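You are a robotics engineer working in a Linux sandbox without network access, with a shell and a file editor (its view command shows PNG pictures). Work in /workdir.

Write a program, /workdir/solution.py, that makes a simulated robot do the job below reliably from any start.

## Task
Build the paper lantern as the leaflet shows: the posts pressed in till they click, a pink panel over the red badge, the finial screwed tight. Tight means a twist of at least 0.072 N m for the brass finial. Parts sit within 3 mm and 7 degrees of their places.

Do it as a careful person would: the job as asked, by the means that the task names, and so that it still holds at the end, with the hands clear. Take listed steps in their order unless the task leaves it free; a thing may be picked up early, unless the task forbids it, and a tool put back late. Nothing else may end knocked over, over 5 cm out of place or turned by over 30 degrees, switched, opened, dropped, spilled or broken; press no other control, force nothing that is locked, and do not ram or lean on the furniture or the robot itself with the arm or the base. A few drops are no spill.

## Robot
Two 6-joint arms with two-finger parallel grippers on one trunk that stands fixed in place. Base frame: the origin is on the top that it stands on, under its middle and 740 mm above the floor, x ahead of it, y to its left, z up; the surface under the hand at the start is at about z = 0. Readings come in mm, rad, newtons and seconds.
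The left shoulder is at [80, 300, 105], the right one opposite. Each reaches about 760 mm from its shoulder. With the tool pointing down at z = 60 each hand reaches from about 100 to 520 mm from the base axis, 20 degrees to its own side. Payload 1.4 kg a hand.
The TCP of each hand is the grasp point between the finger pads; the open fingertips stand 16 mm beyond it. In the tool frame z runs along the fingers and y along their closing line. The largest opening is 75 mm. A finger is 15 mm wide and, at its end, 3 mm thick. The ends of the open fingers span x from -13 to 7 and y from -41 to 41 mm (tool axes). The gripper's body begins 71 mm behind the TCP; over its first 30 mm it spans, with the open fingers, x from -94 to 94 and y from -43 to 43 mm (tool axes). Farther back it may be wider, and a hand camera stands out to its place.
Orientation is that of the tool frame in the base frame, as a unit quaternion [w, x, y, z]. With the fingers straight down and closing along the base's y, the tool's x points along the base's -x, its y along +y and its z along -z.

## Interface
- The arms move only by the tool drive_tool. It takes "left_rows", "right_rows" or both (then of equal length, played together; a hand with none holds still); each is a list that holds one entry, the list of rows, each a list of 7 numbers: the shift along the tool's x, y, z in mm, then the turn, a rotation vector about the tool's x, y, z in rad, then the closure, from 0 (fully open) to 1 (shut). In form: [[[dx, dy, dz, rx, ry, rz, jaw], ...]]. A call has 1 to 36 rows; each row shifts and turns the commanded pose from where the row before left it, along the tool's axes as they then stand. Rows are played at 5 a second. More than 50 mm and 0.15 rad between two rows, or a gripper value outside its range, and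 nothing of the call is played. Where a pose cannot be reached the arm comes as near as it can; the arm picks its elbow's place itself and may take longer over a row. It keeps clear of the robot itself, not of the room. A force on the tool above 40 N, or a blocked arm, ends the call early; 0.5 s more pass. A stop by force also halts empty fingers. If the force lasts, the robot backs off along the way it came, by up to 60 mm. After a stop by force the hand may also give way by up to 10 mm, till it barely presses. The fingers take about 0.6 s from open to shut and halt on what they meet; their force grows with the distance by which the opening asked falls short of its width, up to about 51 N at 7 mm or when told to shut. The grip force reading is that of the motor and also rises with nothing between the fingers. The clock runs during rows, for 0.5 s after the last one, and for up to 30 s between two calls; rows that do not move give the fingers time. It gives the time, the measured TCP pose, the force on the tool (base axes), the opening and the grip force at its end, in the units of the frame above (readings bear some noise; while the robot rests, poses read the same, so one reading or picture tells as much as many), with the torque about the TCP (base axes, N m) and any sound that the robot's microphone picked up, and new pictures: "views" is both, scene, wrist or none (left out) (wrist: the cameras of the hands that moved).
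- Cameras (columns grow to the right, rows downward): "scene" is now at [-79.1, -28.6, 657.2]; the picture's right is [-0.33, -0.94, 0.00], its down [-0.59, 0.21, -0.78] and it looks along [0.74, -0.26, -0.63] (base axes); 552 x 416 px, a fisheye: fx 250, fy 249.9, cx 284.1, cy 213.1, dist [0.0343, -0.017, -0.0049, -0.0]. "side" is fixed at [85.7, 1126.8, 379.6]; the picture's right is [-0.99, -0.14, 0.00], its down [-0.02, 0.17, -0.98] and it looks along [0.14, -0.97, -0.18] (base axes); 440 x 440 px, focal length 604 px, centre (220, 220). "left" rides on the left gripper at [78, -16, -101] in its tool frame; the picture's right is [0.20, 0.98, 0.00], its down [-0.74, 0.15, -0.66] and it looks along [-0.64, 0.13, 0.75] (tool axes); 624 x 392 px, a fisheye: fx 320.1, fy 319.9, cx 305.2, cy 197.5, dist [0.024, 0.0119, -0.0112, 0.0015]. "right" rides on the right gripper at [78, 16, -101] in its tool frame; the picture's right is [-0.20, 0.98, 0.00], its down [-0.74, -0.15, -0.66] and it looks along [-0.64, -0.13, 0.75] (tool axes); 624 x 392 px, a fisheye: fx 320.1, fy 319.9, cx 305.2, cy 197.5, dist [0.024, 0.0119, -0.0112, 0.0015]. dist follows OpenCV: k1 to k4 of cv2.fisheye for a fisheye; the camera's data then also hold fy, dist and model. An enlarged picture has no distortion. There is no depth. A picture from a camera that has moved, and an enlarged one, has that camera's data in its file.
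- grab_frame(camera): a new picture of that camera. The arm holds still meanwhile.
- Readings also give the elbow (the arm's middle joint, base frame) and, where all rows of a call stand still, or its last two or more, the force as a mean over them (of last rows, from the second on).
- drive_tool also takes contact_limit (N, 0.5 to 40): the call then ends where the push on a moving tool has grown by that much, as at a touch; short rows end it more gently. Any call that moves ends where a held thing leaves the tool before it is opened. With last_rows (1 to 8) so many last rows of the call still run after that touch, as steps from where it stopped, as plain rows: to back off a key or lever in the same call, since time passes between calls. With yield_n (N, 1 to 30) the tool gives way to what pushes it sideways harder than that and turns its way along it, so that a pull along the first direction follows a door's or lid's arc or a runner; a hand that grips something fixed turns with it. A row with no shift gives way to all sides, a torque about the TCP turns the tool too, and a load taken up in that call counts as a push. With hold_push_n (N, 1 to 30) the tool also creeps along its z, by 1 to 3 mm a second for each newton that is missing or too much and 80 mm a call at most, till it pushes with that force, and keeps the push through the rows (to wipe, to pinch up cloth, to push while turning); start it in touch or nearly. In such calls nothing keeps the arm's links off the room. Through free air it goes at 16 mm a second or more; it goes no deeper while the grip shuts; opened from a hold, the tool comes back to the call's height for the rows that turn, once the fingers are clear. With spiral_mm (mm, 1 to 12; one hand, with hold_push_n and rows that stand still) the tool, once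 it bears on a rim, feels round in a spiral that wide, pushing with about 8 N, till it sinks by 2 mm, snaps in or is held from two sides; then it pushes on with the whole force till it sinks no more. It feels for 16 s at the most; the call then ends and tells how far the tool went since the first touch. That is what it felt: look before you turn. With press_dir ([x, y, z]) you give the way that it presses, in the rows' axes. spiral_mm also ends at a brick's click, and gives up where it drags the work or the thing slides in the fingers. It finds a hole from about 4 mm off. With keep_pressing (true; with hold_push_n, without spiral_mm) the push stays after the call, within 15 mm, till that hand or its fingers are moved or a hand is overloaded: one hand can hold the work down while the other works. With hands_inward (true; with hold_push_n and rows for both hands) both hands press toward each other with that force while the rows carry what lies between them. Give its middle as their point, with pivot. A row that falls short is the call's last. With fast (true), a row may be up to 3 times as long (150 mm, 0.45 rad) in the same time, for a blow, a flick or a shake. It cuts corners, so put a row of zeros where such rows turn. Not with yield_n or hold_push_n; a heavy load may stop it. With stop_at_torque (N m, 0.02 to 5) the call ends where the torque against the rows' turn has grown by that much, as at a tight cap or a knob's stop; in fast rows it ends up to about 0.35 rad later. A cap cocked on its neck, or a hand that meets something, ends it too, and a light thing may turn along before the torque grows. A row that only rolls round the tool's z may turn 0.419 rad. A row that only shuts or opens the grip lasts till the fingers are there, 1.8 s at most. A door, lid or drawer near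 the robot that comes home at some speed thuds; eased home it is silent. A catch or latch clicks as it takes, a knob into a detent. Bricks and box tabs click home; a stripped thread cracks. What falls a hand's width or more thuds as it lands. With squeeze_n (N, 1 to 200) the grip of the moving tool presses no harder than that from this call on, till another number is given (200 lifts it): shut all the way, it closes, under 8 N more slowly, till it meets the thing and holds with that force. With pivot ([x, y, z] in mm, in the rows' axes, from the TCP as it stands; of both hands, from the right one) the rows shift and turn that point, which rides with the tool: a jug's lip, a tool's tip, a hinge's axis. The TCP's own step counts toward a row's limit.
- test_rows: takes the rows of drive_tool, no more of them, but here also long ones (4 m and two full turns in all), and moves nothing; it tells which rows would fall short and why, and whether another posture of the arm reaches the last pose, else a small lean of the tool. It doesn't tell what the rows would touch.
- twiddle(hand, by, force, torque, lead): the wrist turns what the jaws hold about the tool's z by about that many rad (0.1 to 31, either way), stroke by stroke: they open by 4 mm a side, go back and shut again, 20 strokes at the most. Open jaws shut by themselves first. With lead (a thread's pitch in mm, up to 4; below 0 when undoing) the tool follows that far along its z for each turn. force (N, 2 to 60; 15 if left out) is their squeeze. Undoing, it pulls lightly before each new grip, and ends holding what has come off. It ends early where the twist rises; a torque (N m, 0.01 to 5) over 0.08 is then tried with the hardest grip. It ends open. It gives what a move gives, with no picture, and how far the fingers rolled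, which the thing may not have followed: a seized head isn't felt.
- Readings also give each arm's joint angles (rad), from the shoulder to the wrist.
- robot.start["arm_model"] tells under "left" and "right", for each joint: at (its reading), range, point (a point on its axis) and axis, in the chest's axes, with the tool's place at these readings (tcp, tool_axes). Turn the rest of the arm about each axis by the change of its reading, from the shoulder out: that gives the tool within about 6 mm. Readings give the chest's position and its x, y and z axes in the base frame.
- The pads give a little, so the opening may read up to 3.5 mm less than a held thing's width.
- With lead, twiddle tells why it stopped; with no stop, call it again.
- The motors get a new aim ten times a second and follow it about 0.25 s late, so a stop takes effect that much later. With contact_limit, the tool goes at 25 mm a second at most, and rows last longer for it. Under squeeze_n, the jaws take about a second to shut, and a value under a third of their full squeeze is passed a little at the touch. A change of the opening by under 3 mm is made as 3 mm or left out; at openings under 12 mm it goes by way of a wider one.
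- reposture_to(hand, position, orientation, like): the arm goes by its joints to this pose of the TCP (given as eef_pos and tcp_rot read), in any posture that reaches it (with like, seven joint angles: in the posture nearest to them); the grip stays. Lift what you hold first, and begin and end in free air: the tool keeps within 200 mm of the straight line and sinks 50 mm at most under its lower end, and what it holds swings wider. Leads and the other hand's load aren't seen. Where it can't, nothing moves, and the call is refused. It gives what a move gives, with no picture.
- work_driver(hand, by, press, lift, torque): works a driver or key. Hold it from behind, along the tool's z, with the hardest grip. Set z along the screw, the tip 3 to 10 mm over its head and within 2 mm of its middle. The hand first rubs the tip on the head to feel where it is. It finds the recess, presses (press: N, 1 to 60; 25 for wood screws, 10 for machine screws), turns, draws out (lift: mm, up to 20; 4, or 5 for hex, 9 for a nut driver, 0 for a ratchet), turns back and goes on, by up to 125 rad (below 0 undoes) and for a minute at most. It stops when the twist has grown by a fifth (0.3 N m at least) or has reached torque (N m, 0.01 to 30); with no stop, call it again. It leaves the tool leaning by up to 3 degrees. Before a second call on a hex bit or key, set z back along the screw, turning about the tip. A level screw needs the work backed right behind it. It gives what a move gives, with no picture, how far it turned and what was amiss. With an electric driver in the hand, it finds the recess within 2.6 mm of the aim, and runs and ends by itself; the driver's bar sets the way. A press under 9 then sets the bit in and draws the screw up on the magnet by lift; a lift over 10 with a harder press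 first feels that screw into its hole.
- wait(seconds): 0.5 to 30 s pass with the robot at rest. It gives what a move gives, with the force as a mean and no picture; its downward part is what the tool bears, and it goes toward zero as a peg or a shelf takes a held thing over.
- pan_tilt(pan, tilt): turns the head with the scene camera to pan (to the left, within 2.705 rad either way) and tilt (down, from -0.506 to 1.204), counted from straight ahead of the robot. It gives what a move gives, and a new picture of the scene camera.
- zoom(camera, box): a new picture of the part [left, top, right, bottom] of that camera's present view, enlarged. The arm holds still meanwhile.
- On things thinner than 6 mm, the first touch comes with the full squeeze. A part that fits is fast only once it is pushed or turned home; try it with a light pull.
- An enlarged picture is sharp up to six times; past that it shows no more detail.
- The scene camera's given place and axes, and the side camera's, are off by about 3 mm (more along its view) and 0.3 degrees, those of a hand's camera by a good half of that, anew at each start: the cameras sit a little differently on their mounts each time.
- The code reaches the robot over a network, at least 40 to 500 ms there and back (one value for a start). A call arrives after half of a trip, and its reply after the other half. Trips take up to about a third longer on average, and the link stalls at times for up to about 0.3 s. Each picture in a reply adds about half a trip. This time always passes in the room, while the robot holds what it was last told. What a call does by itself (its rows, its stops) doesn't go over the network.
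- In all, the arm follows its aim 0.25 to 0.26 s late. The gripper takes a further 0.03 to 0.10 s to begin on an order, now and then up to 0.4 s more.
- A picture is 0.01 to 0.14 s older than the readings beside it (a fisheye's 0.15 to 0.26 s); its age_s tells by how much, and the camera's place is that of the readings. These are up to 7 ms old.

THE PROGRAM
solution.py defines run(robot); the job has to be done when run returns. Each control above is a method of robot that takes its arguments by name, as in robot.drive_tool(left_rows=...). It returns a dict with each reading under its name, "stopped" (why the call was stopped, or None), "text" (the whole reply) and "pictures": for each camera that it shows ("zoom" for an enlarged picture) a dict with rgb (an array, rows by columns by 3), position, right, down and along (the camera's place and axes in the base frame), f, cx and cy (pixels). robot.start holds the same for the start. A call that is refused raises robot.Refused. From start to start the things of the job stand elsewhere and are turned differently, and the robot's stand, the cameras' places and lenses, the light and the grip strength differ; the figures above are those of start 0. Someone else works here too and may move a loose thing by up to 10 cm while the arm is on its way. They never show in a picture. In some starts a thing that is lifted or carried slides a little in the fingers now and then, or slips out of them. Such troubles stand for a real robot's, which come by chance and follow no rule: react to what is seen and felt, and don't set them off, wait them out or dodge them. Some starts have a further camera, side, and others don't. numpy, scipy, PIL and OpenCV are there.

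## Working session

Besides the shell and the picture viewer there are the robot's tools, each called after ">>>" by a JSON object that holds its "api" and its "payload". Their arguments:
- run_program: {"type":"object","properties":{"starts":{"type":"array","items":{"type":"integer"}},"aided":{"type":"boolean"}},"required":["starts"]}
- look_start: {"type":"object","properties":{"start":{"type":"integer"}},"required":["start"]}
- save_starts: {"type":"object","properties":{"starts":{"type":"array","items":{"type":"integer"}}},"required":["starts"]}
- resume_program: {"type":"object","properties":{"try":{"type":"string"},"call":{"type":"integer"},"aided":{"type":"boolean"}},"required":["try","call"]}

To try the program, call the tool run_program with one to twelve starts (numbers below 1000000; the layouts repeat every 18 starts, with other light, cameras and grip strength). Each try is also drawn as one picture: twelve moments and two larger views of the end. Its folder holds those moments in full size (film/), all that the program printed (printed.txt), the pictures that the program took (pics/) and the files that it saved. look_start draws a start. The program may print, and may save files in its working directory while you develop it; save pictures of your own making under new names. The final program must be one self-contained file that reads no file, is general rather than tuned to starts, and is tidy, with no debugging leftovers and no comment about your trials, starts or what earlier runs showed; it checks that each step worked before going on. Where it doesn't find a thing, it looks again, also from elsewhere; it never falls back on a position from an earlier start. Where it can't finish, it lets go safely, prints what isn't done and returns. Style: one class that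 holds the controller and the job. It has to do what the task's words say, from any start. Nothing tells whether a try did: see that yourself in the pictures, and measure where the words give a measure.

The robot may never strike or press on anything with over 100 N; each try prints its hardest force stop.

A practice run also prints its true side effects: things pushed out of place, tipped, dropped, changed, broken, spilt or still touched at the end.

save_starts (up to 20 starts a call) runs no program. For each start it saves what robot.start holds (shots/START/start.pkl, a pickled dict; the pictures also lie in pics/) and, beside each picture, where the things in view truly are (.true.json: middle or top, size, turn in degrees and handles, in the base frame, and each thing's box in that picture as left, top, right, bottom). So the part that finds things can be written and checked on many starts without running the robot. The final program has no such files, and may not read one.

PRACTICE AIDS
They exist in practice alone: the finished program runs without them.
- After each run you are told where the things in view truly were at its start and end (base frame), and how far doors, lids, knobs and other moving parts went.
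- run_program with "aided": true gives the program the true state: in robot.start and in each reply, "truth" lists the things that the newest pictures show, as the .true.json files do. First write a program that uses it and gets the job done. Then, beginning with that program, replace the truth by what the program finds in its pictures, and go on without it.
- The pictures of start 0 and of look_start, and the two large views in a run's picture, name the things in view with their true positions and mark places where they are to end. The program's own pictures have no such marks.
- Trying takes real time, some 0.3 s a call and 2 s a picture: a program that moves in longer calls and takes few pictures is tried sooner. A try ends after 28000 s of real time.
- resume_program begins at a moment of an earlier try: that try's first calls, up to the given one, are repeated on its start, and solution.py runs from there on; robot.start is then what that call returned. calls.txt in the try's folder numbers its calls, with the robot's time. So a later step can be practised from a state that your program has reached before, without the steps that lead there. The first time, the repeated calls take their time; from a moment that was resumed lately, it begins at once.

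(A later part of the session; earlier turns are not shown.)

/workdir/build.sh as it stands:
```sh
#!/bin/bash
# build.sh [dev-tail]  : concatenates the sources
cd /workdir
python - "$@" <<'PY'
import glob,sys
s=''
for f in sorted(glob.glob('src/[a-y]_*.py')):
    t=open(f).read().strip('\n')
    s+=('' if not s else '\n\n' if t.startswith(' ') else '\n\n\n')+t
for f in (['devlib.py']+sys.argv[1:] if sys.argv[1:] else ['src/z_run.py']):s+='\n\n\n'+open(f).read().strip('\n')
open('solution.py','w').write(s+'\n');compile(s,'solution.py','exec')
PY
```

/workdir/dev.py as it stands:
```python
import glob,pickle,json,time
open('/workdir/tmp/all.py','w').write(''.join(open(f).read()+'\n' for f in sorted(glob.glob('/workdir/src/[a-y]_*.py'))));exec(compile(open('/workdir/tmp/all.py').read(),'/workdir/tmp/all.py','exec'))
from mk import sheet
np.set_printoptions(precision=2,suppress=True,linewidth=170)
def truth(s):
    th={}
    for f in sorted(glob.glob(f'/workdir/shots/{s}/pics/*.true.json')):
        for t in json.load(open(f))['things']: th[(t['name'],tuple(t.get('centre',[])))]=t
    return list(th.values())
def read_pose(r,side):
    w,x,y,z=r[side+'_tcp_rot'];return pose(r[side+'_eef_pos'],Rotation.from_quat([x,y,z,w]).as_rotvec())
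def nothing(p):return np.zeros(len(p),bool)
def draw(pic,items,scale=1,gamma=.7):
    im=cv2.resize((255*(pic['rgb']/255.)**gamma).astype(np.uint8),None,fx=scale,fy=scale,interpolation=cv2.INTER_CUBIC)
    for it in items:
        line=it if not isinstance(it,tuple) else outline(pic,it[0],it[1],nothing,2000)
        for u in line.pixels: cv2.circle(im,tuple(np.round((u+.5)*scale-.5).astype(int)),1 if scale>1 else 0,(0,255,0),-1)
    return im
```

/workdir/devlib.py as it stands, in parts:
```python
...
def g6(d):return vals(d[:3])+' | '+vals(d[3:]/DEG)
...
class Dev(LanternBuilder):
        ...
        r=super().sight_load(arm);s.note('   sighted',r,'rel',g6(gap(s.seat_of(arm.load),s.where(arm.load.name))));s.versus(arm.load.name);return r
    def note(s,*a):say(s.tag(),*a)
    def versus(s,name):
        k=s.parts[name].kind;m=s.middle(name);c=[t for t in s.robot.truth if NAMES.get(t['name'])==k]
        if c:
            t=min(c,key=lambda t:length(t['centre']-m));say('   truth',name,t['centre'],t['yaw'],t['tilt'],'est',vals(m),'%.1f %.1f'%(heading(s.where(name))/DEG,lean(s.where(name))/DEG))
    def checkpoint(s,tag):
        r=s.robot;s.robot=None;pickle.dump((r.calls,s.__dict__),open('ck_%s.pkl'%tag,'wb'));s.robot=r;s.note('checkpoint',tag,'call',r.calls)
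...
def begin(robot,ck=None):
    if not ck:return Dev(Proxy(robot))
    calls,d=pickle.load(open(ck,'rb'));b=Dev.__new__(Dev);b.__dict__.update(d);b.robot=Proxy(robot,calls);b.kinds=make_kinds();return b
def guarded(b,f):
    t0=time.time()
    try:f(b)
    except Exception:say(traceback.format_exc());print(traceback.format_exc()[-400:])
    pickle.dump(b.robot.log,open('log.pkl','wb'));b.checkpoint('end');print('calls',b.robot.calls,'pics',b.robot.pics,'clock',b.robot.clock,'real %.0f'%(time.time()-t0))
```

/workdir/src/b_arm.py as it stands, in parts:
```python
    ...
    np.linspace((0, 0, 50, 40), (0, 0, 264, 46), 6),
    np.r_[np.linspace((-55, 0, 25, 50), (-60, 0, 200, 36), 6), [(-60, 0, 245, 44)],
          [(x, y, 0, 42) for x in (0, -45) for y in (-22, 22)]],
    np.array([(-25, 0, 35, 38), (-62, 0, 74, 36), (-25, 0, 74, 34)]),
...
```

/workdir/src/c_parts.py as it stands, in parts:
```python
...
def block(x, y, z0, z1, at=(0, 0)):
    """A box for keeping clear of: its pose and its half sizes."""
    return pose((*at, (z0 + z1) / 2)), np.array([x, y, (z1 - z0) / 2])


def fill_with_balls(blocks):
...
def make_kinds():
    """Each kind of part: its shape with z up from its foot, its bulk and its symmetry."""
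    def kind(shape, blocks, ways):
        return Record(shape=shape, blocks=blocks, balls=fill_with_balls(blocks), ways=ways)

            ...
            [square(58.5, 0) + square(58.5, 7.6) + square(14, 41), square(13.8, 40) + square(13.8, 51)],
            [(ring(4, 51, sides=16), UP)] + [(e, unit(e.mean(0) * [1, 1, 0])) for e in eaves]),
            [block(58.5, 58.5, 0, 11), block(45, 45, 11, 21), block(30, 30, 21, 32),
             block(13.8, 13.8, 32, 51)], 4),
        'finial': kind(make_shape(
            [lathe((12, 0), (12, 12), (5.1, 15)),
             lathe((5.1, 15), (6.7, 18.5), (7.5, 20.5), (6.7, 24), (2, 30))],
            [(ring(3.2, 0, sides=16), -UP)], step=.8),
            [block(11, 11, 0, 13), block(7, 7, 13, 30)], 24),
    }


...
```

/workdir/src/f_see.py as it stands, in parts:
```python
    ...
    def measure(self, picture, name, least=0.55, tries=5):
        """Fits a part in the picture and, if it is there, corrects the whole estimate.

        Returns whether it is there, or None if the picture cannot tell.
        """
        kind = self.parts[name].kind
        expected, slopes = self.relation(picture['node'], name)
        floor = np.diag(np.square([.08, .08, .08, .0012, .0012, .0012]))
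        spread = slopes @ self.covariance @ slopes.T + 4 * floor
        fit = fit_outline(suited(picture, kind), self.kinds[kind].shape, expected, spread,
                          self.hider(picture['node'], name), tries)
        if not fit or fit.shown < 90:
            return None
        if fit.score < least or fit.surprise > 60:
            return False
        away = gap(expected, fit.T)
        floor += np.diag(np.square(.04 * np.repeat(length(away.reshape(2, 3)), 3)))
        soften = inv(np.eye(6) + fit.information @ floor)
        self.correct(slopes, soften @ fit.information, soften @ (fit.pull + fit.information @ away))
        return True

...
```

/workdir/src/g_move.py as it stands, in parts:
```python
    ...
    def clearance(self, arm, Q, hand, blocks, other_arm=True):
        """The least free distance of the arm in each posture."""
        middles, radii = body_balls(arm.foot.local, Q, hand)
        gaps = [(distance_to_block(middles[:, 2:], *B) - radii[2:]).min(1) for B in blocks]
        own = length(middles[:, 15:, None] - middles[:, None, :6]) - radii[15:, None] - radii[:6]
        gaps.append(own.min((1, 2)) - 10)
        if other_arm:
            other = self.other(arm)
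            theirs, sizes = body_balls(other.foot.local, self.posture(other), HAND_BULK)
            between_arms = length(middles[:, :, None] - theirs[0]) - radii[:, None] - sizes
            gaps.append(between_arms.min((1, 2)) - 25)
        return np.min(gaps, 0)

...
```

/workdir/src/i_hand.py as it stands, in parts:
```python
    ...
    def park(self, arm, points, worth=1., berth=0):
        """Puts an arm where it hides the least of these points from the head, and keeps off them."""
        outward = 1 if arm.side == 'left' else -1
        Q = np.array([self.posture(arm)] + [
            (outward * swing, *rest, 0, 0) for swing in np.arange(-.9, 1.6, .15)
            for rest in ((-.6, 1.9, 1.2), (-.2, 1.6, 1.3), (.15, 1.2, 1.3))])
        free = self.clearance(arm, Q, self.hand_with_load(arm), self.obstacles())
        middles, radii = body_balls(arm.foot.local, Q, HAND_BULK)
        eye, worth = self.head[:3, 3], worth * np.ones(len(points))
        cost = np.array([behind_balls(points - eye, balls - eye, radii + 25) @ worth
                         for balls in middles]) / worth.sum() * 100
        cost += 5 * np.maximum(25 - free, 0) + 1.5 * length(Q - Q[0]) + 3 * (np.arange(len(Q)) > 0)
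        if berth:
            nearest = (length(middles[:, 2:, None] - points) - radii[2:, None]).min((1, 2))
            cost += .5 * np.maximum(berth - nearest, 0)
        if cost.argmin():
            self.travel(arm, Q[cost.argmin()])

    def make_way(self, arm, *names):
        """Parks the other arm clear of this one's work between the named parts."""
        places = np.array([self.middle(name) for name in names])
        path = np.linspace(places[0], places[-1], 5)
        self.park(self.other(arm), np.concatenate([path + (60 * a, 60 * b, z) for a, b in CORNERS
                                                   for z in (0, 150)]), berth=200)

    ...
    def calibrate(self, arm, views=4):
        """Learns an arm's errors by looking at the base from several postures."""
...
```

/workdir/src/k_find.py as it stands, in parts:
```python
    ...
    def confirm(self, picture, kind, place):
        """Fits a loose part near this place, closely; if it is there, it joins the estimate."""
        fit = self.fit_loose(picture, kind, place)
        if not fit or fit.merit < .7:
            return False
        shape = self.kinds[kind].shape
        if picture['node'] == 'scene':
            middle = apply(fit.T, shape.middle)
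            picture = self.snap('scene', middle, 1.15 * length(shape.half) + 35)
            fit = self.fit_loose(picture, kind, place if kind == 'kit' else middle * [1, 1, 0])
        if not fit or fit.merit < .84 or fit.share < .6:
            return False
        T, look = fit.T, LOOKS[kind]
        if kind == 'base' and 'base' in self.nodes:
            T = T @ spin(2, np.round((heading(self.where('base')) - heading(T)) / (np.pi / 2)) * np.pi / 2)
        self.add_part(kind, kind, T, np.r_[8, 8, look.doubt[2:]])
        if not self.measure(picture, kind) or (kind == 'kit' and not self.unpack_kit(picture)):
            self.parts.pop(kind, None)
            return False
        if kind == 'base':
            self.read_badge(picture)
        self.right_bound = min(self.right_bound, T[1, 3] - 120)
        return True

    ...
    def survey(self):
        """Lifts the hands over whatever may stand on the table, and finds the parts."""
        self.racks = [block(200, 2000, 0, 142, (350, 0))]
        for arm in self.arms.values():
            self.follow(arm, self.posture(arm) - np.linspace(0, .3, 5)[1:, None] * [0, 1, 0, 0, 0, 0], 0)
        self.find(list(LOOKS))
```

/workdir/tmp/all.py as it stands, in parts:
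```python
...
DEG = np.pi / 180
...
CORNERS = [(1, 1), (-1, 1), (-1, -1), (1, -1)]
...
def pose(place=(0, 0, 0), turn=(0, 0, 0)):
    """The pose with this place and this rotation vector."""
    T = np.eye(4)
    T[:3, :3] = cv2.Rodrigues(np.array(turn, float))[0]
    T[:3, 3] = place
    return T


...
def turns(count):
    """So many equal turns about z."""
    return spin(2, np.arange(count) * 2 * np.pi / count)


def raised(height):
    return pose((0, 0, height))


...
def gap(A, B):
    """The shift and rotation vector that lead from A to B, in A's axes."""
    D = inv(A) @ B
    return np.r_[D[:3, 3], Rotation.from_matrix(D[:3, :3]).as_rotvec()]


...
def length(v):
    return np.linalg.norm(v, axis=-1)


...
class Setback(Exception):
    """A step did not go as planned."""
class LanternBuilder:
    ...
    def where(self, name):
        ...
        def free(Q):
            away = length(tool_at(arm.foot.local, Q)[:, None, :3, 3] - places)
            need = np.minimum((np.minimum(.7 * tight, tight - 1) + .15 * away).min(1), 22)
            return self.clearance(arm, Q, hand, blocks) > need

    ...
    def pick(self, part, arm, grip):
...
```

```bash
cd /workdir && python - <<'E'
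import re
p='src/b_arm.py';s=open(p).read()
s=s.replace("""    np.r_[np.linspace((-55, 0, 25, 50), (-60, 0, 200, 36), 6), [(-60, 0, 245, 44)],
          [(x, y, 0, 42) for x in (0, -45) for y in (-22, 22)]],""","""    np.r_[[(x, y, 0, 42) for x in (0, -45) for y in (-22, 22)],
          np.linspace((-55, 0, 25, 50), (-60, 0, 200, 36), 6), [(-60, 0, 245, 44)]],""")
open(p,'w').write(s)
p='src/g_move.py';s=open(p).read()
s=s.replace("middles[:, 15:, None] - middles[:, None, :6]) - radii[15:, None]","middles[:, 18:, None] - middles[:, None, :6]) - radii[18:, None]")
open(p,'w').write(s)
E
cat p1.py; cat mont.py; cat mk.py | head -30
```

```text
exec(open('dev.py').read())
import sys
NAMES={'lantern base':'base','lantern panel':'panel','battery tea light':'light','top frame':'frame','lantern roof':'roof','lantern post':'post','brass finial':'finial'}
def world(s):
    st=pickle.load(open(f'shots/{s}/start.pkl','rb'));b=LanternBuilder(Record(start=st));n={}
    for t in sorted(truth(s),key=lambda t:t['centre'][0]):
        k=NAMES.get(t['name'])
        if k:
            n[k]=n.get(k,0)+1;T=pose((*t['centre'][:2],t['centre'][2]-t['size'][2]/2),(0,0,t['yaw']*DEG))
            b.add_part(k+(f' {n[k]}' if k in('post','panel') else ''),k,T,[1]*6)
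            if k in('post','panel'):b.racks.append((T@raised(-T[2,3])@raised(13),np.array([42,12,13]) if k=='panel' else np.array([16,36,11])))
    ys=[b.where(n)[1,3] for n in b.parts];b.right_bound=min(-430,min(ys)-120);b.left_bound=max(ys)+60
    return b
def tilt(p):
    if not p:return '  ---  '
    return '%s%3d/%-3d'%(p.arm.side[0],round(np.arccos(-p.grip[2,2])/DEG),p.cost)+(' z%-3d'%(p.grip[2,3]) if p.let_go>2 else '')
def rehearse(b,yaw,shift=(0,0)):
    keep={n:p.local for n,p in b.parts.items()};B=b.parts['base'].local=pose(b.where('base')[:3,3]+[*shift,0],(0,0,yaw*DEG));o=''
    seats=[('light',raised(14))]+[(f'post {i+1}',pose((43*a,43*c,16))) for i,(a,c) in enumerate(CORNERS)]
    seats+=[('panel 1',pose((0,-43,26))),('panel 2',pose((0,43,26))),('panel 3',pose((43,0,26),(0,0,np.pi/2))),('panel 4',pose((-43,0,26),(0,0,np.pi/2))),('frame',raised(138)),('roof',raised(141))]
    for n,S in seats:
        if n in b.parts:o+=' '+tilt(b.plan(b.parts[n],B@S));b.parts[n].local=B@S
        else:o+='    ?    '
    for n,T in keep.items():b.parts[n].local=T
    return o
if __name__=='__main__':
  for s in range(18):
    t0=time.time();b=world(s);y=heading(b.where('base'))/DEG
    print('%2d'%s,b.where('base')[:2,3],'%4d'%y,rehearse(b,y),'%.1f'%(time.time()-t0))
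import sys
from PIL import Image, ImageDraw
def mont(files,out,cols=2,scale=1.0,label=True):
    ims=[Image.open(f).convert('RGB') for f in files]
    ims=[i.resize((int(i.width*scale),int(i.height*scale)),Image.LANCZOS) for i in ims]
    w=max(i.width for i in ims);h=max(i.height for i in ims)
    rows=(len(ims)+cols-1)//cols
    M=Image.new('RGB',(w*cols,h*rows))
    for k,i in enumerate(ims):
        if label: ImageDraw.Draw(i).text((3,3),'/'.join(files[k].split('/')[-3:]).replace('/pics',''),fill=(255,255,0))
        M.paste(i,((k%cols)*w,(k//cols)*h))
    M.save(out)
if __name__=='__main__':
    mont(sys.argv[4:],sys.argv[1],int(sys.argv[2]),float(sys.argv[3]))
import numpy as np, cv2
def sheet(ims,out,cols=3,size=None,gamma=0.75):
    ims=[(255*(np.asarray(i)/255.)**gamma).astype(np.uint8) for i in ims]
    if size: ims=[cv2.resize(i,None,fx=size/i.shape[1],fy=size/i.shape[1],interpolation=cv2.INTER_AREA) for i in ims]
    w=max(i.shape[1] for i in ims);h=max(i.shape[0] for i in ims);rows=(len(ims)+cols-1)//cols
    M=np.zeros((h*rows,w*cols,3),np.uint8)
    for k,i in enumerate(ims):
        M[(k//cols)*h:(k//cols)*h+i.shape[0],(k%cols)*w:(k%cols)*w+i.shape[1]]=i
        cv2.putText(M,str(k),((k%cols)*w+3,(k//cols)*h+14),0,.5,(255,255,0),1)
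    cv2.imwrite(out,M[...,::-1])
```

View /workdir/runs/012_start23/fit_038.jpg

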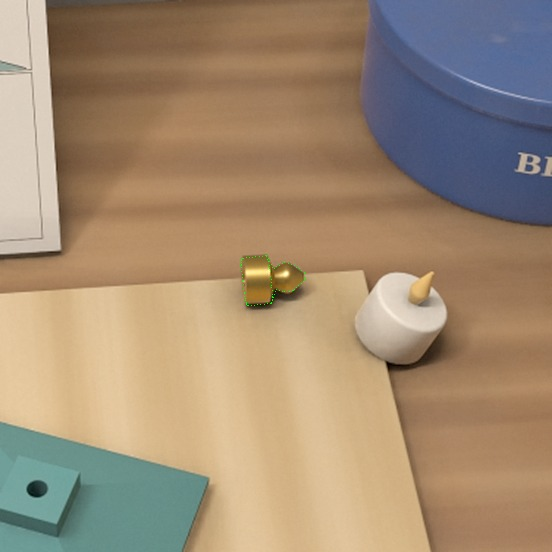

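```bash
cd /workdir && python - <<'E'
def sub(p,a,b,n=1):
    s=open(p).read();assert s.count(a)>=1,(p,a);open(p,'w').write(s.replace(a,b))
sub('src/c_parts.py',"    def kind(shape, blocks, ways):\n        return Record(shape=shape, blocks=blocks, balls=fill_with_balls(blocks), ways=ways)",
"    def kind(shape, blocks, ways, faint=0.):\n        return Record(shape=shape, blocks=blocks, balls=fill_with_balls(blocks), ways=ways, faint=faint)")
sub('src/c_parts.py',"[block(11, 11, 0, 13), block(7, 7, 13, 30)], 24),","[block(11, 11, 0, 13), block(7, 7, 13, 30)], 24, faint=.14),")
sub('src/f_see.py',"if fit.score < least or","if fit.score < least - self.kinds[kind].faint or")
sub('src/k_find.py',"""        if not fit or fit.merit < .7:
            return False
        shape = self.kinds[kind].shape
""","""        shape, faint = self.kinds[kind].shape, self.kinds[kind].faint
        if not fit or fit.merit < .7 - faint:
            return False
""")
sub('src/k_find.py',"fit.merit < .84 or","fit.merit < .84 - faint or")
sub('src/i_hand.py',"cost += 5 * np.maximum(25 - free, 0) +","cost += 1e3 * (free < min(free[0], 12)) + 5 * np.maximum(25 - free, 0) +")
open('src/c_parts.py','a').write('''
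STEPS = [
    ('light', [raised(14)]),
    ('post', [pose((43 * a, 43 * b, 16)) for a, b in CORNERS]),
    ('pink panel', [turn @ pose((0, -43, 26)) for turn in turns(4)[::2]]),
    ('green panel', [turn @ pose((0, -43, 26)) for turn in turns(4)[1::2]]),
    ('frame', [raised(138)]),
    ('roof', [raised(141)]),
]
''')
open('src/m_job.py','w').write('''
    # ------------------------------------------------------------ the job

    def open_seats(self, sort):
        taken = [part.seat[:3, 3] for part in self.parts.values() if part.parent == 'base']
        return [seat for seat in dict(STEPS)[sort]
                if not any(length(seat[:3, 3] - place) < 1 for place in taken)]

    def choose(self, sort):
        """The open seat that is hardest to reach, with the best part and plan for it."""
        loose = [part for part in self.parts.values() if part.sort == sort and part.parent != 'base']
        choices = []
        for seat in self.open_seats(sort):
            plans = [(self.plan(part, self.where('base') @ seat), part) for part in loose]
            plans = [(plan, part, seat @ plan.turn) for plan, part in plans if plan]
            if plans:
                choices.append(min(plans, key=lambda choice: choice[0].cost))
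        if not choices:
            raise Setback(f'no arm can put a {sort} in its place')
        return max(choices, key=lambda choice: choice[0].cost)

    def fit_next(self, sort):
        plan, part, seat = self.choose(sort)
        arm = plan.arm
        self.make_way(arm, part.name, 'base')
        if not arm.calibrated:
            self.calibrate(arm)
            return
        self.pick(part, arm, plan.grip)
        part.seat = seat
        self.place(part, arm, plan.let_go)
''')
E
cat > ex7.py <<'E'
def job(b):
    if 'base' not in b.parts:
        b.survey();b.checkpoint('survey')
    for sort,_ in STEPS:
        while b.open_seats(sort):
            b.fit_next(sort)
def run(robot):guarded(begin(robot),job)
E
python - <<'E'
p='/workdir/devlib.py';s=open(p).read()
s=s.replace("    def note(s,*a)","""    def pick(s,part,arm,grip,*a,**k):
        s.note('=== pick',part.name,arm.side,'tilt %.0f'%(np.arccos(-grip[2,2])/DEG),'z %.0f'%grip[2,3]);return super().pick(part,arm,grip,*a,**k)
    def place(s,part,arm,*a,**k):
        s.note('=== place',part.name);super().place(part,arm,*a,**k)
        s.note('placed',part.name,g6(gap(part.seat,part.local)));s.versus(part.name);s.checkpoint(part.name.replace(' ',''))
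    def note(s,*a)""")
open(p,'w').write(s)
E
./build.sh ex7.py && echo ok
```

```text
ok
```

>>> {"api": "run_program", "payload": {"starts": [1], "aided": true}}

```text
start 1: the program ran to its end; ended at 446 s after 279 calls; force stops 0; side effects: lantern panel3 is still touched; picture: runs/013_start1/film.png
truly, at the start (base frame, mm): lantern base middle [309.0, -114.0, 13.0], turned -90.0 degrees; lantern panel middle [220.0, 161.0, 63.0], turned -89.0 degrees; lantern panel middle [360.0, 164.0, 63.0], turned -89.0 degrees; lantern panel middle [290.0, 162.0, 63.0], turned -89.0 degrees; lantern panel middle [430.0, 166.0, 63.0], turned -89.0 degrees; battery tea light middle [274.0, -531.0, 29.0], turned 160.0 degrees; top frame middle [230.0, -364.0, 39.0], turned 148.0 degrees; lantern roof middle [405.0, -341.0, 34.0], turned 95.0 degrees; lantern post middle [220.0, 49.0, 77.0], turned -89.0 degrees; lantern post middle [290.0, 50.0, 77.0], turned -89.0 degrees; lantern post middle [360.0, 52.0, 77.0], turned -89.0 degrees; lantern post middle [430.0, 54.0, 77.0], turned -89.0 degrees; brass finial middle [76.0, -508.0, 12.0], turned -29.0 degrees; roof board middle [355.0, -400.0, 4.0], turned -90.0 degrees; tea towel middle [326.0, 417.0, 21.0], its own corners [[207.0, 488.0, 7.0], [207.0, 332.0, 19.0], [443.0, 346.0, 7.0], [443.0, 487.0, 7.0]], 32% lying open; linen tray middle [325.0, 415.0, 20.0], turned -90.0 degrees
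truly, at the end (base frame, mm): lantern base middle [309.0, -114.0, 13.0], turned -90.0 degrees; lantern panel middle [352.0, -115.0, 81.0], turned -90.0 degrees; lantern panel middle [310.0, -71.0, 81.0], turned 180.0 degrees; lantern panel middle [266.0, -113.0, 81.0], turned -90.0 degrees; lantern panel middle [307.0, -159.0, 202.0], turned 180.0 degrees; battery tea light middle [309.0, -115.0, 38.0], turned -111.0 degrees; top frame middle [230.0, -364.0, 39.0], turned 148.0 degrees; lantern roof middle [405.0, -341.0, 34.0], turned 95.0 degrees; lantern post middle [353.0, -71.0, 81.0], turned 179.0 degrees; lantern post middle [267.0, -71.0, 81.0], turned -90.0 degrees; lantern post middle [266.0, -157.0, 81.0], turned 179.0 degrees; lantern post middle [352.0, -157.0, 81.0], turned -90.0 degrees; roof board middle [355.0, -400.0, 4.0], turned -90.0 degrees; leaflet middle [620.0, -136.0, 133.0], turned -92.0 degrees; post board middle [324.0, 123.0, 13.0], turned -89.0 degrees; tea towel middle [326.0, 417.0, 21.0], its own corners [[207.0, 488.0, 7.0], [207.0, 332.0, 19.0], [443.0, 346.0, 7.0], [443.0, 487.0, 7.0]], 32% lying open
t
    self.place(part, arm, plan.let_go)
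    ~~~~~~~~~~^^^^^^^^^^^^^^^^^^^^^^^^
  File "solution.py", line 1513, in place
    s.note('=== place',part.name);super().place(part,arm,*a,**k)
                                  ~~~~~~~~~~~~~^^^^^^^^^^^^^^^^^
  File "solution.py", line 1260, in place
    raise Setback(f'the {part.name} does not go in')
<run_path>.Setback: the green panel 4 does not go in

calls 279 pics 97 clock 445.7 real 640
```

View /workdir/runs/013_start1/film.png

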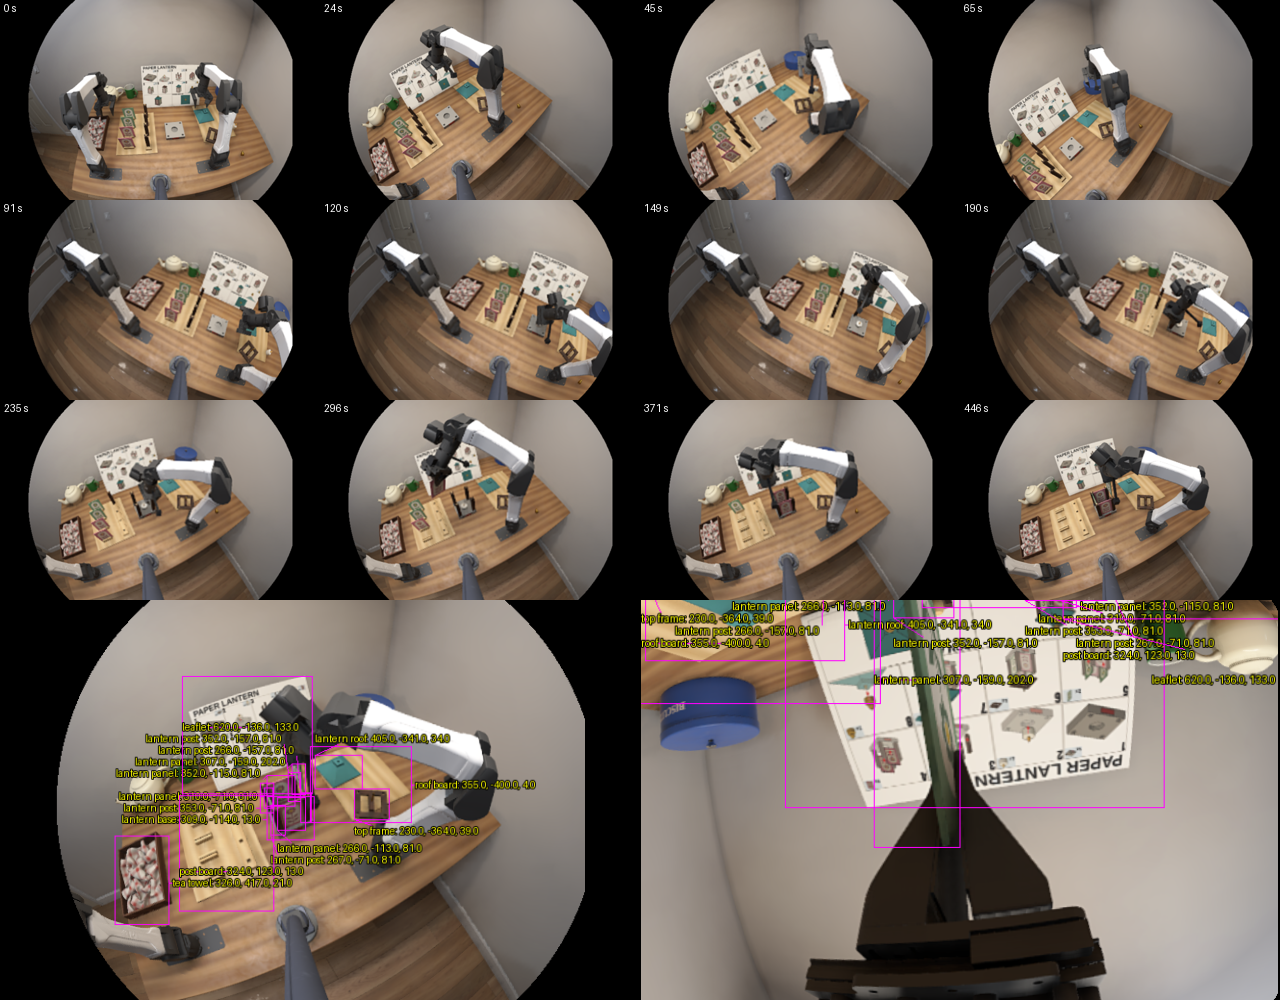

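```bash
cd /workdir/runs/013_start1 && grep -E "===|placed|truth|lower|sighted|heard|False" log.txt | cut -c1-170 | tail -120
```

```text
   #54 t91 see right camera post 3 False sc 0.68 sh 442 su 0 d 0.0 -0.0 0.0 | -0.0 -0.0 -0.0 cpu 0.02
#54 t91 === pick light right tilt 28 z 28
#62 t110 === place light
#66 t116    sighted True rel -0.8 1.5 23.2 | -0.1 0.5 0.0
   truth light [308.0, -112.0, 61.0] -111.0 1 est 308.8 -113.8 60.6 -0.3 0.5
#69 t122    lower (3,) rel 0.1 -0.0 3.8 | -0.0 -0.2 0.1
#70 t123    lower (np.float64(1.5),) rel -0.0 -0.3 2.3 | 0.2 0.2 -0.1
#73 t127 placed light 0.1 -0.4 -0.7 | 0.1 0.0 0.0
   truth light [309.0, -114.0, 38.0] -111.0 0 est 309.5 -115.7 36.8 -0.4 0.1
#73 t127 === pick post 1 right tilt 8 z 88
#82 t143 === place post 1
#86 t149    sighted True rel 1.5 0.5 21.7 | 0.2 0.0 0.2
   truth post 1 [352.0, -72.0, 103.0] 180.0 1 est 352.9 -74.1 102.1 -90.1 0.2
#88 t153    lower (1,) rel -1.1 0.4 1.0 | 0.0 -0.1 0.2
#89 t154    lower (np.float64(0.0),) rel -0.9 0.3 1.2 | 0.1 0.0 0.1
   #92 drive_tool ['heard: snap']
#96 t163 placed post 1 0.1 0.2 -0.3 | -0.2 -0.1 -0.1
   truth post 1 [353.0, -71.0, 81.0] 179.0 0 est 353.0 -72.5 80.1 -90.5 0.1
#96 t163 === pick post 2 right tilt 12 z 88
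#106 t180 === place post 2
#109 t182    sighted True rel 0.5 -3.1 18.3 | -0.1 0.3 -0.0
   truth post 2 [268.0, -74.0, 98.0] -90.0 0 est 267.4 -75.0 98.6 -0.4 0.3
#115 t190    lower (1,) rel -0.2 -0.4 1.4 | 0.1 0.2 -0.0
#116 t192    lower (np.float64(0.0),) rel -0.2 -0.3 1.2 | 0.0 0.1 -0.2
   #119 drive_tool ['heard: snap']
#123 t200 placed post 2 -0.0 0.1 0.2 | -0.2 -0.0 -0.1
   truth post 2 [267.0, -71.0, 81.0] -90.0 0 est 266.6 -71.7 80.5 -0.5 0.2
#123 t200 === pick post 3 right tilt 20 z 88
#131 t213 === place post 3
#136 t223    sighted True rel -1.2 -1.6 16.5 | -0.8 0.4 -0.3
   truth post 3 [265.0, -155.0, 97.0] 179.0 0 est 265.5 -157.6 96.8 -90.6 0.9
#140 t229    lower (1,) rel 0.8 0.4 1.3 | -0.1 -0.1 0.2
#141 t230    lower (np.float64(0.0),) rel 0.1 0.8 1.4 | -0.1 0.1 -0.1
   #143 drive_tool ['heard: snap']
#147 t238 placed post 3 0.4 0.2 0.1 | -0.3 -0.0 -0.3
   truth post 3 [266.0, -157.0, 81.0] 179.0 0 est 266.6 -158.8 80.4 -90.6 0.2
#147 t238 === pick post 4 right tilt 32 z 88
#155 t254 === place post 4
#158 t256    sighted True rel 1.5 0.6 17.0 | 0.3 0.9 0.1
   truth post 4 [354.0, -157.0, 97.0] -90.0 0 est 354.6 -158.8 97.4 -0.2 0.9
#162 t263    lower (1,) rel 0.2 0.1 2.7 | 0.3 -0.1 -0.4
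#163 t264    lower (np.float64(0.0),) rel 0.1 -0.5 0.9 | 0.1 -0.1 -0.3
   #165 drive_tool ['heard: snap']
#169 t272 placed post 4 0.1 -0.3 0.3 | 0.0 0.1 -0.6
   truth post 4 [352.0, -157.0, 81.0] -90.0 0 est 352.3 -159.3 80.7 -0.9 0.1
#169 t272 === pick pink panel 1 right tilt 32 z 80
#179 t292 === place pink panel 1
#183 t298    sighted True rel -1.3 0.4 121.0 | -0.5 0.1 -0.4
   truth pink panel 1 [353.0, -113.0, 202.0] -91.0 0 est 353.0 -114.9 201.9 -90.7 0.4
#185 t302    lower (103,) rel 0.5 -0.2 100.4 | -0.7 -0.3 -0.0
#186 t304    lower (np.float64(76.53910694895119),) rel 0.1 -0.1 73.3 | -0.5 -0.3 -0.2
#187 t306    lower (np.float64(52.69273796596746),) rel 1.3 0.0 51.4 | -0.5 -0.2 0.2
#188 t308    lower (np.float64(28.846368982983734),) rel 0.7 -0.3 26.0 | -0.5 -0.1 0.1
#189 t310    lower (np.float64(5.0),) rel 0.7 -0.3 5.6 | -0.3 -0.2 0.1
#192 t314 placed pink panel 1 -0.0 0.1 0.7 | -0.3 -0.0 0.1
   truth pink panel 1 [352.0, -115.0, 81.0] -90.0 0 est 352.7 -116.1 81.6 -90.2 0.2
#192 t314 === pick pink panel 2 right tilt 32 z 95
#199 t328 === place pink panel 2
   #203 t332 see scene pink panel 2 False sc 0.49 sh 1008 su 3 d -0.0 -0.0 0.0 | 0.0 -0.0 -0.0 cpu 0.13
#203 t332    sighted True rel 0.7 -0.2 118.8 | -0.6 -1.4 -0.2
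   truth pink panel 2 [267.0, -115.0, 200.0] -91.0 1 est 266.3 -115.0 199.5 -90.5 1.4
#205 t337    lower (103,) rel 0.4 0.5 102.2 | -0.4 0.0 -0.4
#206 t339    lower (np.float64(77.36459744220618),) rel -0.5 -0.7 77.0 | -0.2 0.1 0.1
#207 t340    lower (np.float64(52.576398294804115),) rel -0.5 -0.1 51.9 | -0.6 -0.3 -0.1
#208 t342    lower (np.float64(27.788199147402054),) rel -0.7 0.1 27.4 | -0.2 -0.3 0.4
#209 t344    lower (np.float64(3.0),) rel -0.6 0.2 1.7 | -0.2 0.1 0.2
#212 t348 placed pink panel 2 0.0 0.0 0.0 | 0.0 0.0 0.0
   truth pink panel 2 [266.0, -113.0, 81.0] -90.0 0 est 266.2 -115.5 80.8 -90.3 0.1
#212 t348 === pick green panel 3 right tilt 40 z 95
#222 t364 === place green panel 3
#226 t371    sighted True rel 1.7 -1.4 116.5 | 0.4 -0.8 0.2
   truth green panel 3 [309.0, -69.0, 197.0] 180.0 1 est 308.3 -70.9 197.4 179.8 0.8
#228 t375    lower (103,) rel -0.4 -0.6 100.8 | 0.2 -0.2 -0.3
#229 t376    lower (np.float64(76.34417656470336),) rel -0.3 0.6 74.7 | 0.5 -0.3 0.2
#230 t378    lower (np.float64(51.89611770980224),) rel -0.3 0.3 50.6 | 0.5 -0.4 -0.4
#231 t380    lower (np.float64(27.44805885490112),) rel 0.8 -0.1 27.8 | 0.5 -0.2 0.1
#232 t382    lower (np.float64(3.0),) rel 0.3 0.5 3.1 | 0.1 -0.2 0.2
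#235 t386 placed green panel 3 0.0 0.0 0.0 | 0.0 0.0 0.0
   truth green panel 3 [310.0, -71.0, 81.0] 180.0 0 est 309.4 -72.7 80.9 179.7 0.1
#235 t386 === pick green panel 4 right tilt 52 z 96
#246 t405 === place green panel 4
#250 t411    sighted True rel 1.4 3.0 119.8 | 0.6 -0.5 -0.1
   truth green panel 4 [308.0, -159.0, 202.0] 180.0 1 est 307.7 -161.1 200.7 179.6 0.7
#253 t416    lower (103,) rel -1.9 -1.6 110.8 | -0.6 0.8 0.3
#254 t417    lower (118,) rel -0.6 -1.3 116.4 | -0.2 -0.1 0.0
#256 t417    sighted True rel 0.6 -1.0 116.1 | -0.2 -0.7 0.1
   truth green panel 4 [309.0, -156.0, 198.0] 180.0 1 est 308.8 -157.8 196.9 179.7 0.7
#257 t420    lower (103,) rel -2.5 -1.6 110.1 | -0.6 1.3 0.0
#258 t422    lower (118,) rel -1.8 -1.1 115.0 | 0.2 0.1 -0.0
#260 t422    sighted True rel -0.2 -0.8 114.5 | 0.2 -0.9 0.0
   truth green panel 4 [309.0, -156.0, 197.0] 180.0 2 est 309.8 -157.7 195.4 179.7 0.8
#262 t426    lower (103,) rel -1.0 -0.3 110.0 | -0.3 0.9 0.4
#263 t428    lower (118,) rel -0.1 -0.6 117.6 | -0.1 0.0 -0.0
#265 t428    sighted True rel 0.9 -0.4 117.9 | -0.1 -0.3 0.0
   truth green panel 4 [308.0, -156.0, 201.0] 180.0 1 est 308.2 -158.2 198.7 179.7 0.2
#268 t433    lower (103,) rel -0.9 -0.7 110.1 | -0.7 1.0 -0.3
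#269 t434    lower (118,) rel -1.8 1.1 116.5 | 0.2 0.1 0.0
#271 t434    sighted True rel -1.1 1.7 116.3 | 0.3 -0.0 0.1
   truth green panel 4 [309.0, -158.0, 200.0] 180.0 1 est 309.8 -160.0 197.1 179.8 0.3
#273 t438    lower (103,) rel -0.9 -2.2 109.7 | -0.6 0.6 0.2
#274 t440    lower (118,) rel -0.7 1.8 117.9 | 0.1 -0.1 -0.1
#276 t440    sighted True rel 0.2 2.0 118.1 | 0.2 -0.5 -0.2
   truth green panel 4 [308.0, -158.0, 201.0] 179.0 1 est 308.9 -160.3 198.9 179.5 0.4
#278 t444    lower (103,) rel -0.5 -0.2 109.8 | -0.3 0.5 -0.2
#279 t446    lower (118,) rel 0.9 1.8 118.7 | 0.3 -0.2 0.0
    s.note('=== place',part.name);super().place(part,arm,*a,**k)
```

```bash
cd /workdir/runs/013_start1 && sed -n '/=== place green panel 4/,/#263/p' log.txt | cut -c1-200; python ../../mont.py /workdir/tmp/m.jpg 2 1 fit_255.jpg fit_256.jpg fit_275.jpg fit_276.jpg
```

```text
#246 t405 === place green panel 4
   #247 t408 r move 10 at 374.7 37.5 263.1 qerr -1.1 8.0 -1.7 5.0 -4.3 0.9 way [ 1 -1  1  1  1  1] trim -1.7 -2.9 -4.0 2.0 -1.0 -1.4 off 0.2 0.4 -3.5 F 6.0 4.6 5.8 w 1.8
   #248 t411 r move 11 at 311.0 -160.3 241.4 qerr -4.0 3.4 -8.7 18.1 -7.4 -4.0 way [-1 -1  1  1  1  1] trim -1.0 -1.8 -2.4 1.2 -0.6 -0.8 off -1.5 -1.6 -0.3 F 3.3 3.1 5.2 w 1.8
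   #250 t411 see right camera post 4 None sc 0.46 sh 53 su 0 d -0.0 -0.0 0.0 | -0.0 -0.0 0.0 cpu 0.04
   #250 t411 see right camera green panel 4 True sc 0.74 sh 651 su 1 d -0.5 -0.5 -0.8 | -0.1 0.3 -0.2 cpu 0.17
   #250 t411 see scene base True sc 0.76 sh 441 su 2 d -0.0 -0.1 0.1 | 0.0 0.0 -0.0 cpu 0.05
   #250 t411 see scene post 1 True sc 0.63 sh 697 su 0 d 0.0 -0.0 -0.0 | 0.0 -0.0 -0.0 cpu 0.04
   #250 t411 see scene post 2 True sc 0.75 sh 719 su 0 d -0.0 -0.0 -0.0 | 0.0 -0.0 0.0 cpu 0.04
   #250 t411 see scene post 3 True sc 0.90 sh 476 su 0 d -0.0 -0.0 -0.0 | -0.0 0.0 0.0 cpu 0.02
   #250 t411 see scene post 4 True sc 0.88 sh 565 su 0 d 0.0 -0.0 -0.0 | 0.0 -0.0 0.0 cpu 0.02
   #250 t411 see scene green panel 4 True sc 0.65 sh 676 su 1 d -1.2 0.4 0.2 | 0.1 0.1 -0.0 cpu 0.17
#250 t411    sighted True rel 1.4 3.0 119.8 | 0.6 -0.5 -0.1
   truth green panel 4 [308.0, -159.0, 202.0] 180.0 1 est 307.7 -161.1 200.7 179.6 0.7
   #251 t413 r move 1 at 313.3 -158.3 237.2 qerr -1.5 5.7 -1.8 -4.7 2.8 0.1 way [ 1 -1  1 -1  1  1] trim 0.9 -3.4 1.9 -7.9 3.1 1.2 off 1.7 0.6 -0.1 F 1.5 0.3 1.9 w 1.8
   #252 t414 r move 1 at 311.7 -158.3 235.7 qerr 2.4 5.0 0.7 1.5 2.8 4.9 way [ 1 -1  1  1 -1  1] trim 1.7 -6.3 2.8 -5.5 1.7 1.2 off 0.1 0.6 -1.6 F 2.5 1.7 2.3 w 1.8
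   #253 t416 r move 4 at 311.9 -158.3 232.1 qerr 1.6 -5.4 -18.8 3.8 0.8 -5.7 way [-1 -1  1 -1 -1 -1] trim 1.7 -6.3 2.8 -5.5 1.7 1.2 off 0.3 0.6 7.8 F -1.5 1.0 6.4 w 1.8
#253 t416    lower (103,) rel -1.9 -1.6 110.8 | -0.6 0.8 0.3
   #254 t417 r move 3 at 312.1 -158.1 237.7 qerr -1.4 -0.2 6.8 -8.2 -4.0 0.9 way [-1  1 -1  1 -1  1] trim 1.7 -6.3 2.8 -5.5 1.7 1.2 off 0.5 0.8 -1.6 F -1.5 -2.1 -3.0 w 1.8
#254 t417    lower (118,) rel -0.6 -1.3 116.4 | -0.2 -0.1 0.0
   #256 t417 see right camera post 4 None sc 0.56 sh 47 su 0 d 0.0 0.0 0.0 | -0.0 0.0 0.0 cpu 0.04
   #256 t417 see right camera green panel 4 True sc 0.75 sh 652 su 0 d 0.9 -0.0 -0.2 | 0.0 -0.2 0.1 cpu 0.13
   #256 t417 see scene base True sc 0.84 sh 449 su 1 d 0.0 0.0 -0.0 | -0.0 -0.0 0.0 cpu 0.05
   #256 t417 see scene post 1 True sc 0.64 sh 705 su 0 d 0.0 -0.0 0.0 | -0.0 -0.0 -0.0 cpu 0.04
   #256 t417 see scene post 2 True sc 0.76 sh 755 su 0 d 0.0 -0.0 0.0 | 0.0 -0.0 0.0 cpu 0.04
   #256 t417 see scene post 3 True sc 0.89 sh 419 su 1 d -0.0 0.0 0.0 | 0.0 -0.0 -0.0 cpu 0.02
   #256 t417 see scene post 4 True sc 0.89 sh 514 su 0 d 0.0 0.0 -0.0 | 0.0 0.0 0.0 cpu 0.02
   #256 t417 see scene green panel 4 True sc 0.66 sh 674 su 0 d 0.2 0.2 -0.1 | -0.0 -0.4 -0.0 cpu 0.15
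#256 t417    sighted True rel 0.6 -1.0 116.1 | -0.2 -0.7 0.1
   truth green panel 4 [309.0, -156.0, 198.0] 180.0 1 est 308.8 -157.8 196.9 179.7 0.7
   #257 t420 r move 5 at 311.9 -158.3 231.8 qerr 7.0 -9.7 -9.8 -3.6 11.3 -1.2 way [ 1 -1  1 -1  1 -1] trim 1.7 -6.3 2.8 -5.5 1.7 1.2 off 0.2 0.6 7.1 F -0.6 1.6 5.8 w 1.8
#257 t420    lower (103,) rel -2.5 -1.6 110.1 | -0.6 1.3 0.0
   #258 t422 r move 3 at 313.2 -157.6 236.7 qerr 1.6 4.0 10.9 -14.1 3.6 -0.9 way [-1  1 -1  1 -1  1] trim 1.7 -6.3 2.8 -5.5 1.7 1.2 off 1.5 1.3 -3.0 F -2.0 -1.1 -3.8 w 1.8
#258 t422    lower (118,) rel -1.8 -1.1 115.0 | 0.2 0.1 -0.0
   #260 t422 see right camera post 4 None sc 0.63 sh 47 su 0 d 0.0 -0.0 0.0 | 0.0 -0.0 -0.0 cpu 0.04
   #260 t422 see right camera green panel 4 True sc 0.73 sh 652 su 0 d 0.7 0.0 -0.3 | 0.0 -0.1 0.0 cpu 0.13
   #260 t422 see scene base True sc 0.83 sh 449 su 1 d 0.0 0.0 -0.0 | -0.0 -0.0 -0.0 cpu 0.05
   #260 t422 see scene post 1 True sc 0.65 sh 705 su 0 d 0.0 -0.0 0.0 | -0.0 -0.0 -0.0 cpu 0.04
   #260 t422 see scene post 2 True sc 0.76 sh 744 su 0 d 0.0 -0.0 0.0 | 0.0 -0.0 -0.0 cpu 0.04
   #260 t422 see scene post 3 True sc 0.88 sh 370 su 0 d -0.0 0.0 -0.0 | 0.0 -0.0 -0.0 cpu 0.02
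   #260 t422 see scene post 4 True sc 0.89 sh 520 su 0 d 0.0 0.0 -0.0 | 0.0 -0.0 0.0 cpu 0.02
   #260 t422 see scene green panel 4 True sc 0.67 sh 659 su 1 d 0.8 -0.0 -0.2 | -0.0 -1.0 -0.0 cpu 0.14
#260 t422    sighted True rel -0.2 -0.8 114.5 | 0.2 -0.9 0.0
   truth green panel 4 [309.0, -156.0, 197.0] 180.0 2 est 309.8 -157.7 195.4 179.7 0.8
   #261 t424 r move 1 at 312.0 -158.9 239.8 qerr -2.8 -1.5 -3.0 -1.5 -2.3 0.7 way [ 1 -1  1 -1  1  1] trim 0.9 -8.3 -2.7 1.5 -0.1 1.6 off 0.5 -0.0 1.5 F 1.5 0.4 2.2 w 1.8
   #262 t426 r move 5 at 310.8 -159.2 232.4 qerr 4.3 -10.7 -12.3 3.1 4.8 -8.2 way [ 1 -1  1 -1  1 -1] trim 0.9 -8.3 -2.7 1.5 -0.1 1.6 off -0.7 -0.3 7.1 F 0.7 0.9 5.5 w 1.8
#262 t426    lower (103,) rel -1.0 -0.3 110.0 | -0.3 0.9 0.4
   #263 t428 r move 3 at 311.4 -158.4 239.9 qerr 1.4 0.2 1.5 -1.6 0.6 1.7 way [-1  1 -1  1 -1  1] trim 0.9 -8.3 -2.7 1.5 -0.1 1.6 off -0.0 0.5 -0.4 F -1.1 -2.4 -3.3 w 1.8Traceback (most recent call last):
  File "/workdir/runs/013_start1/../../mont.py", line 14, in <module>
    mont(sys.argv[4:],sys.argv[1],int(sys.argv[2]),float(sys.argv[3]))
    ~~~~^^^^^^^^^^^^^^^^^^^^^^^^^^^^^^^^^^^^^^^^^^^^^^^^^^^^^^^^^^^^^^
  File "/workdir/runs/013_start1/../../mont.py", line 4, in mont
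    ims=[Image.open(f).convert('RGB') for f in files]
         ~~~~~~~~~~^^^
    fp = builtins.open(filename, "rb")
FileNotFoundError: [Errno 2] No such file or directory: 'fit_255.jpg'
```

View /workdir/tmp/m.jpg

```text
The path /workdir/tmp/m.jpg does not exist. Please provide a valid path.
```

```bash
cd /workdir/runs/013_start1 && ls pics | tail -6; python ../../mont.py /workdir/tmp/m.jpg 2 1 fit_256.jpg pics/$(ls pics | grep right.png | tail -1) fit_226.jpg fit_183.jpg
```

```text
302_zoom.json
302_zoom.png
307_right.json
307_right.png
308_zoom.json
308_zoom.png
```

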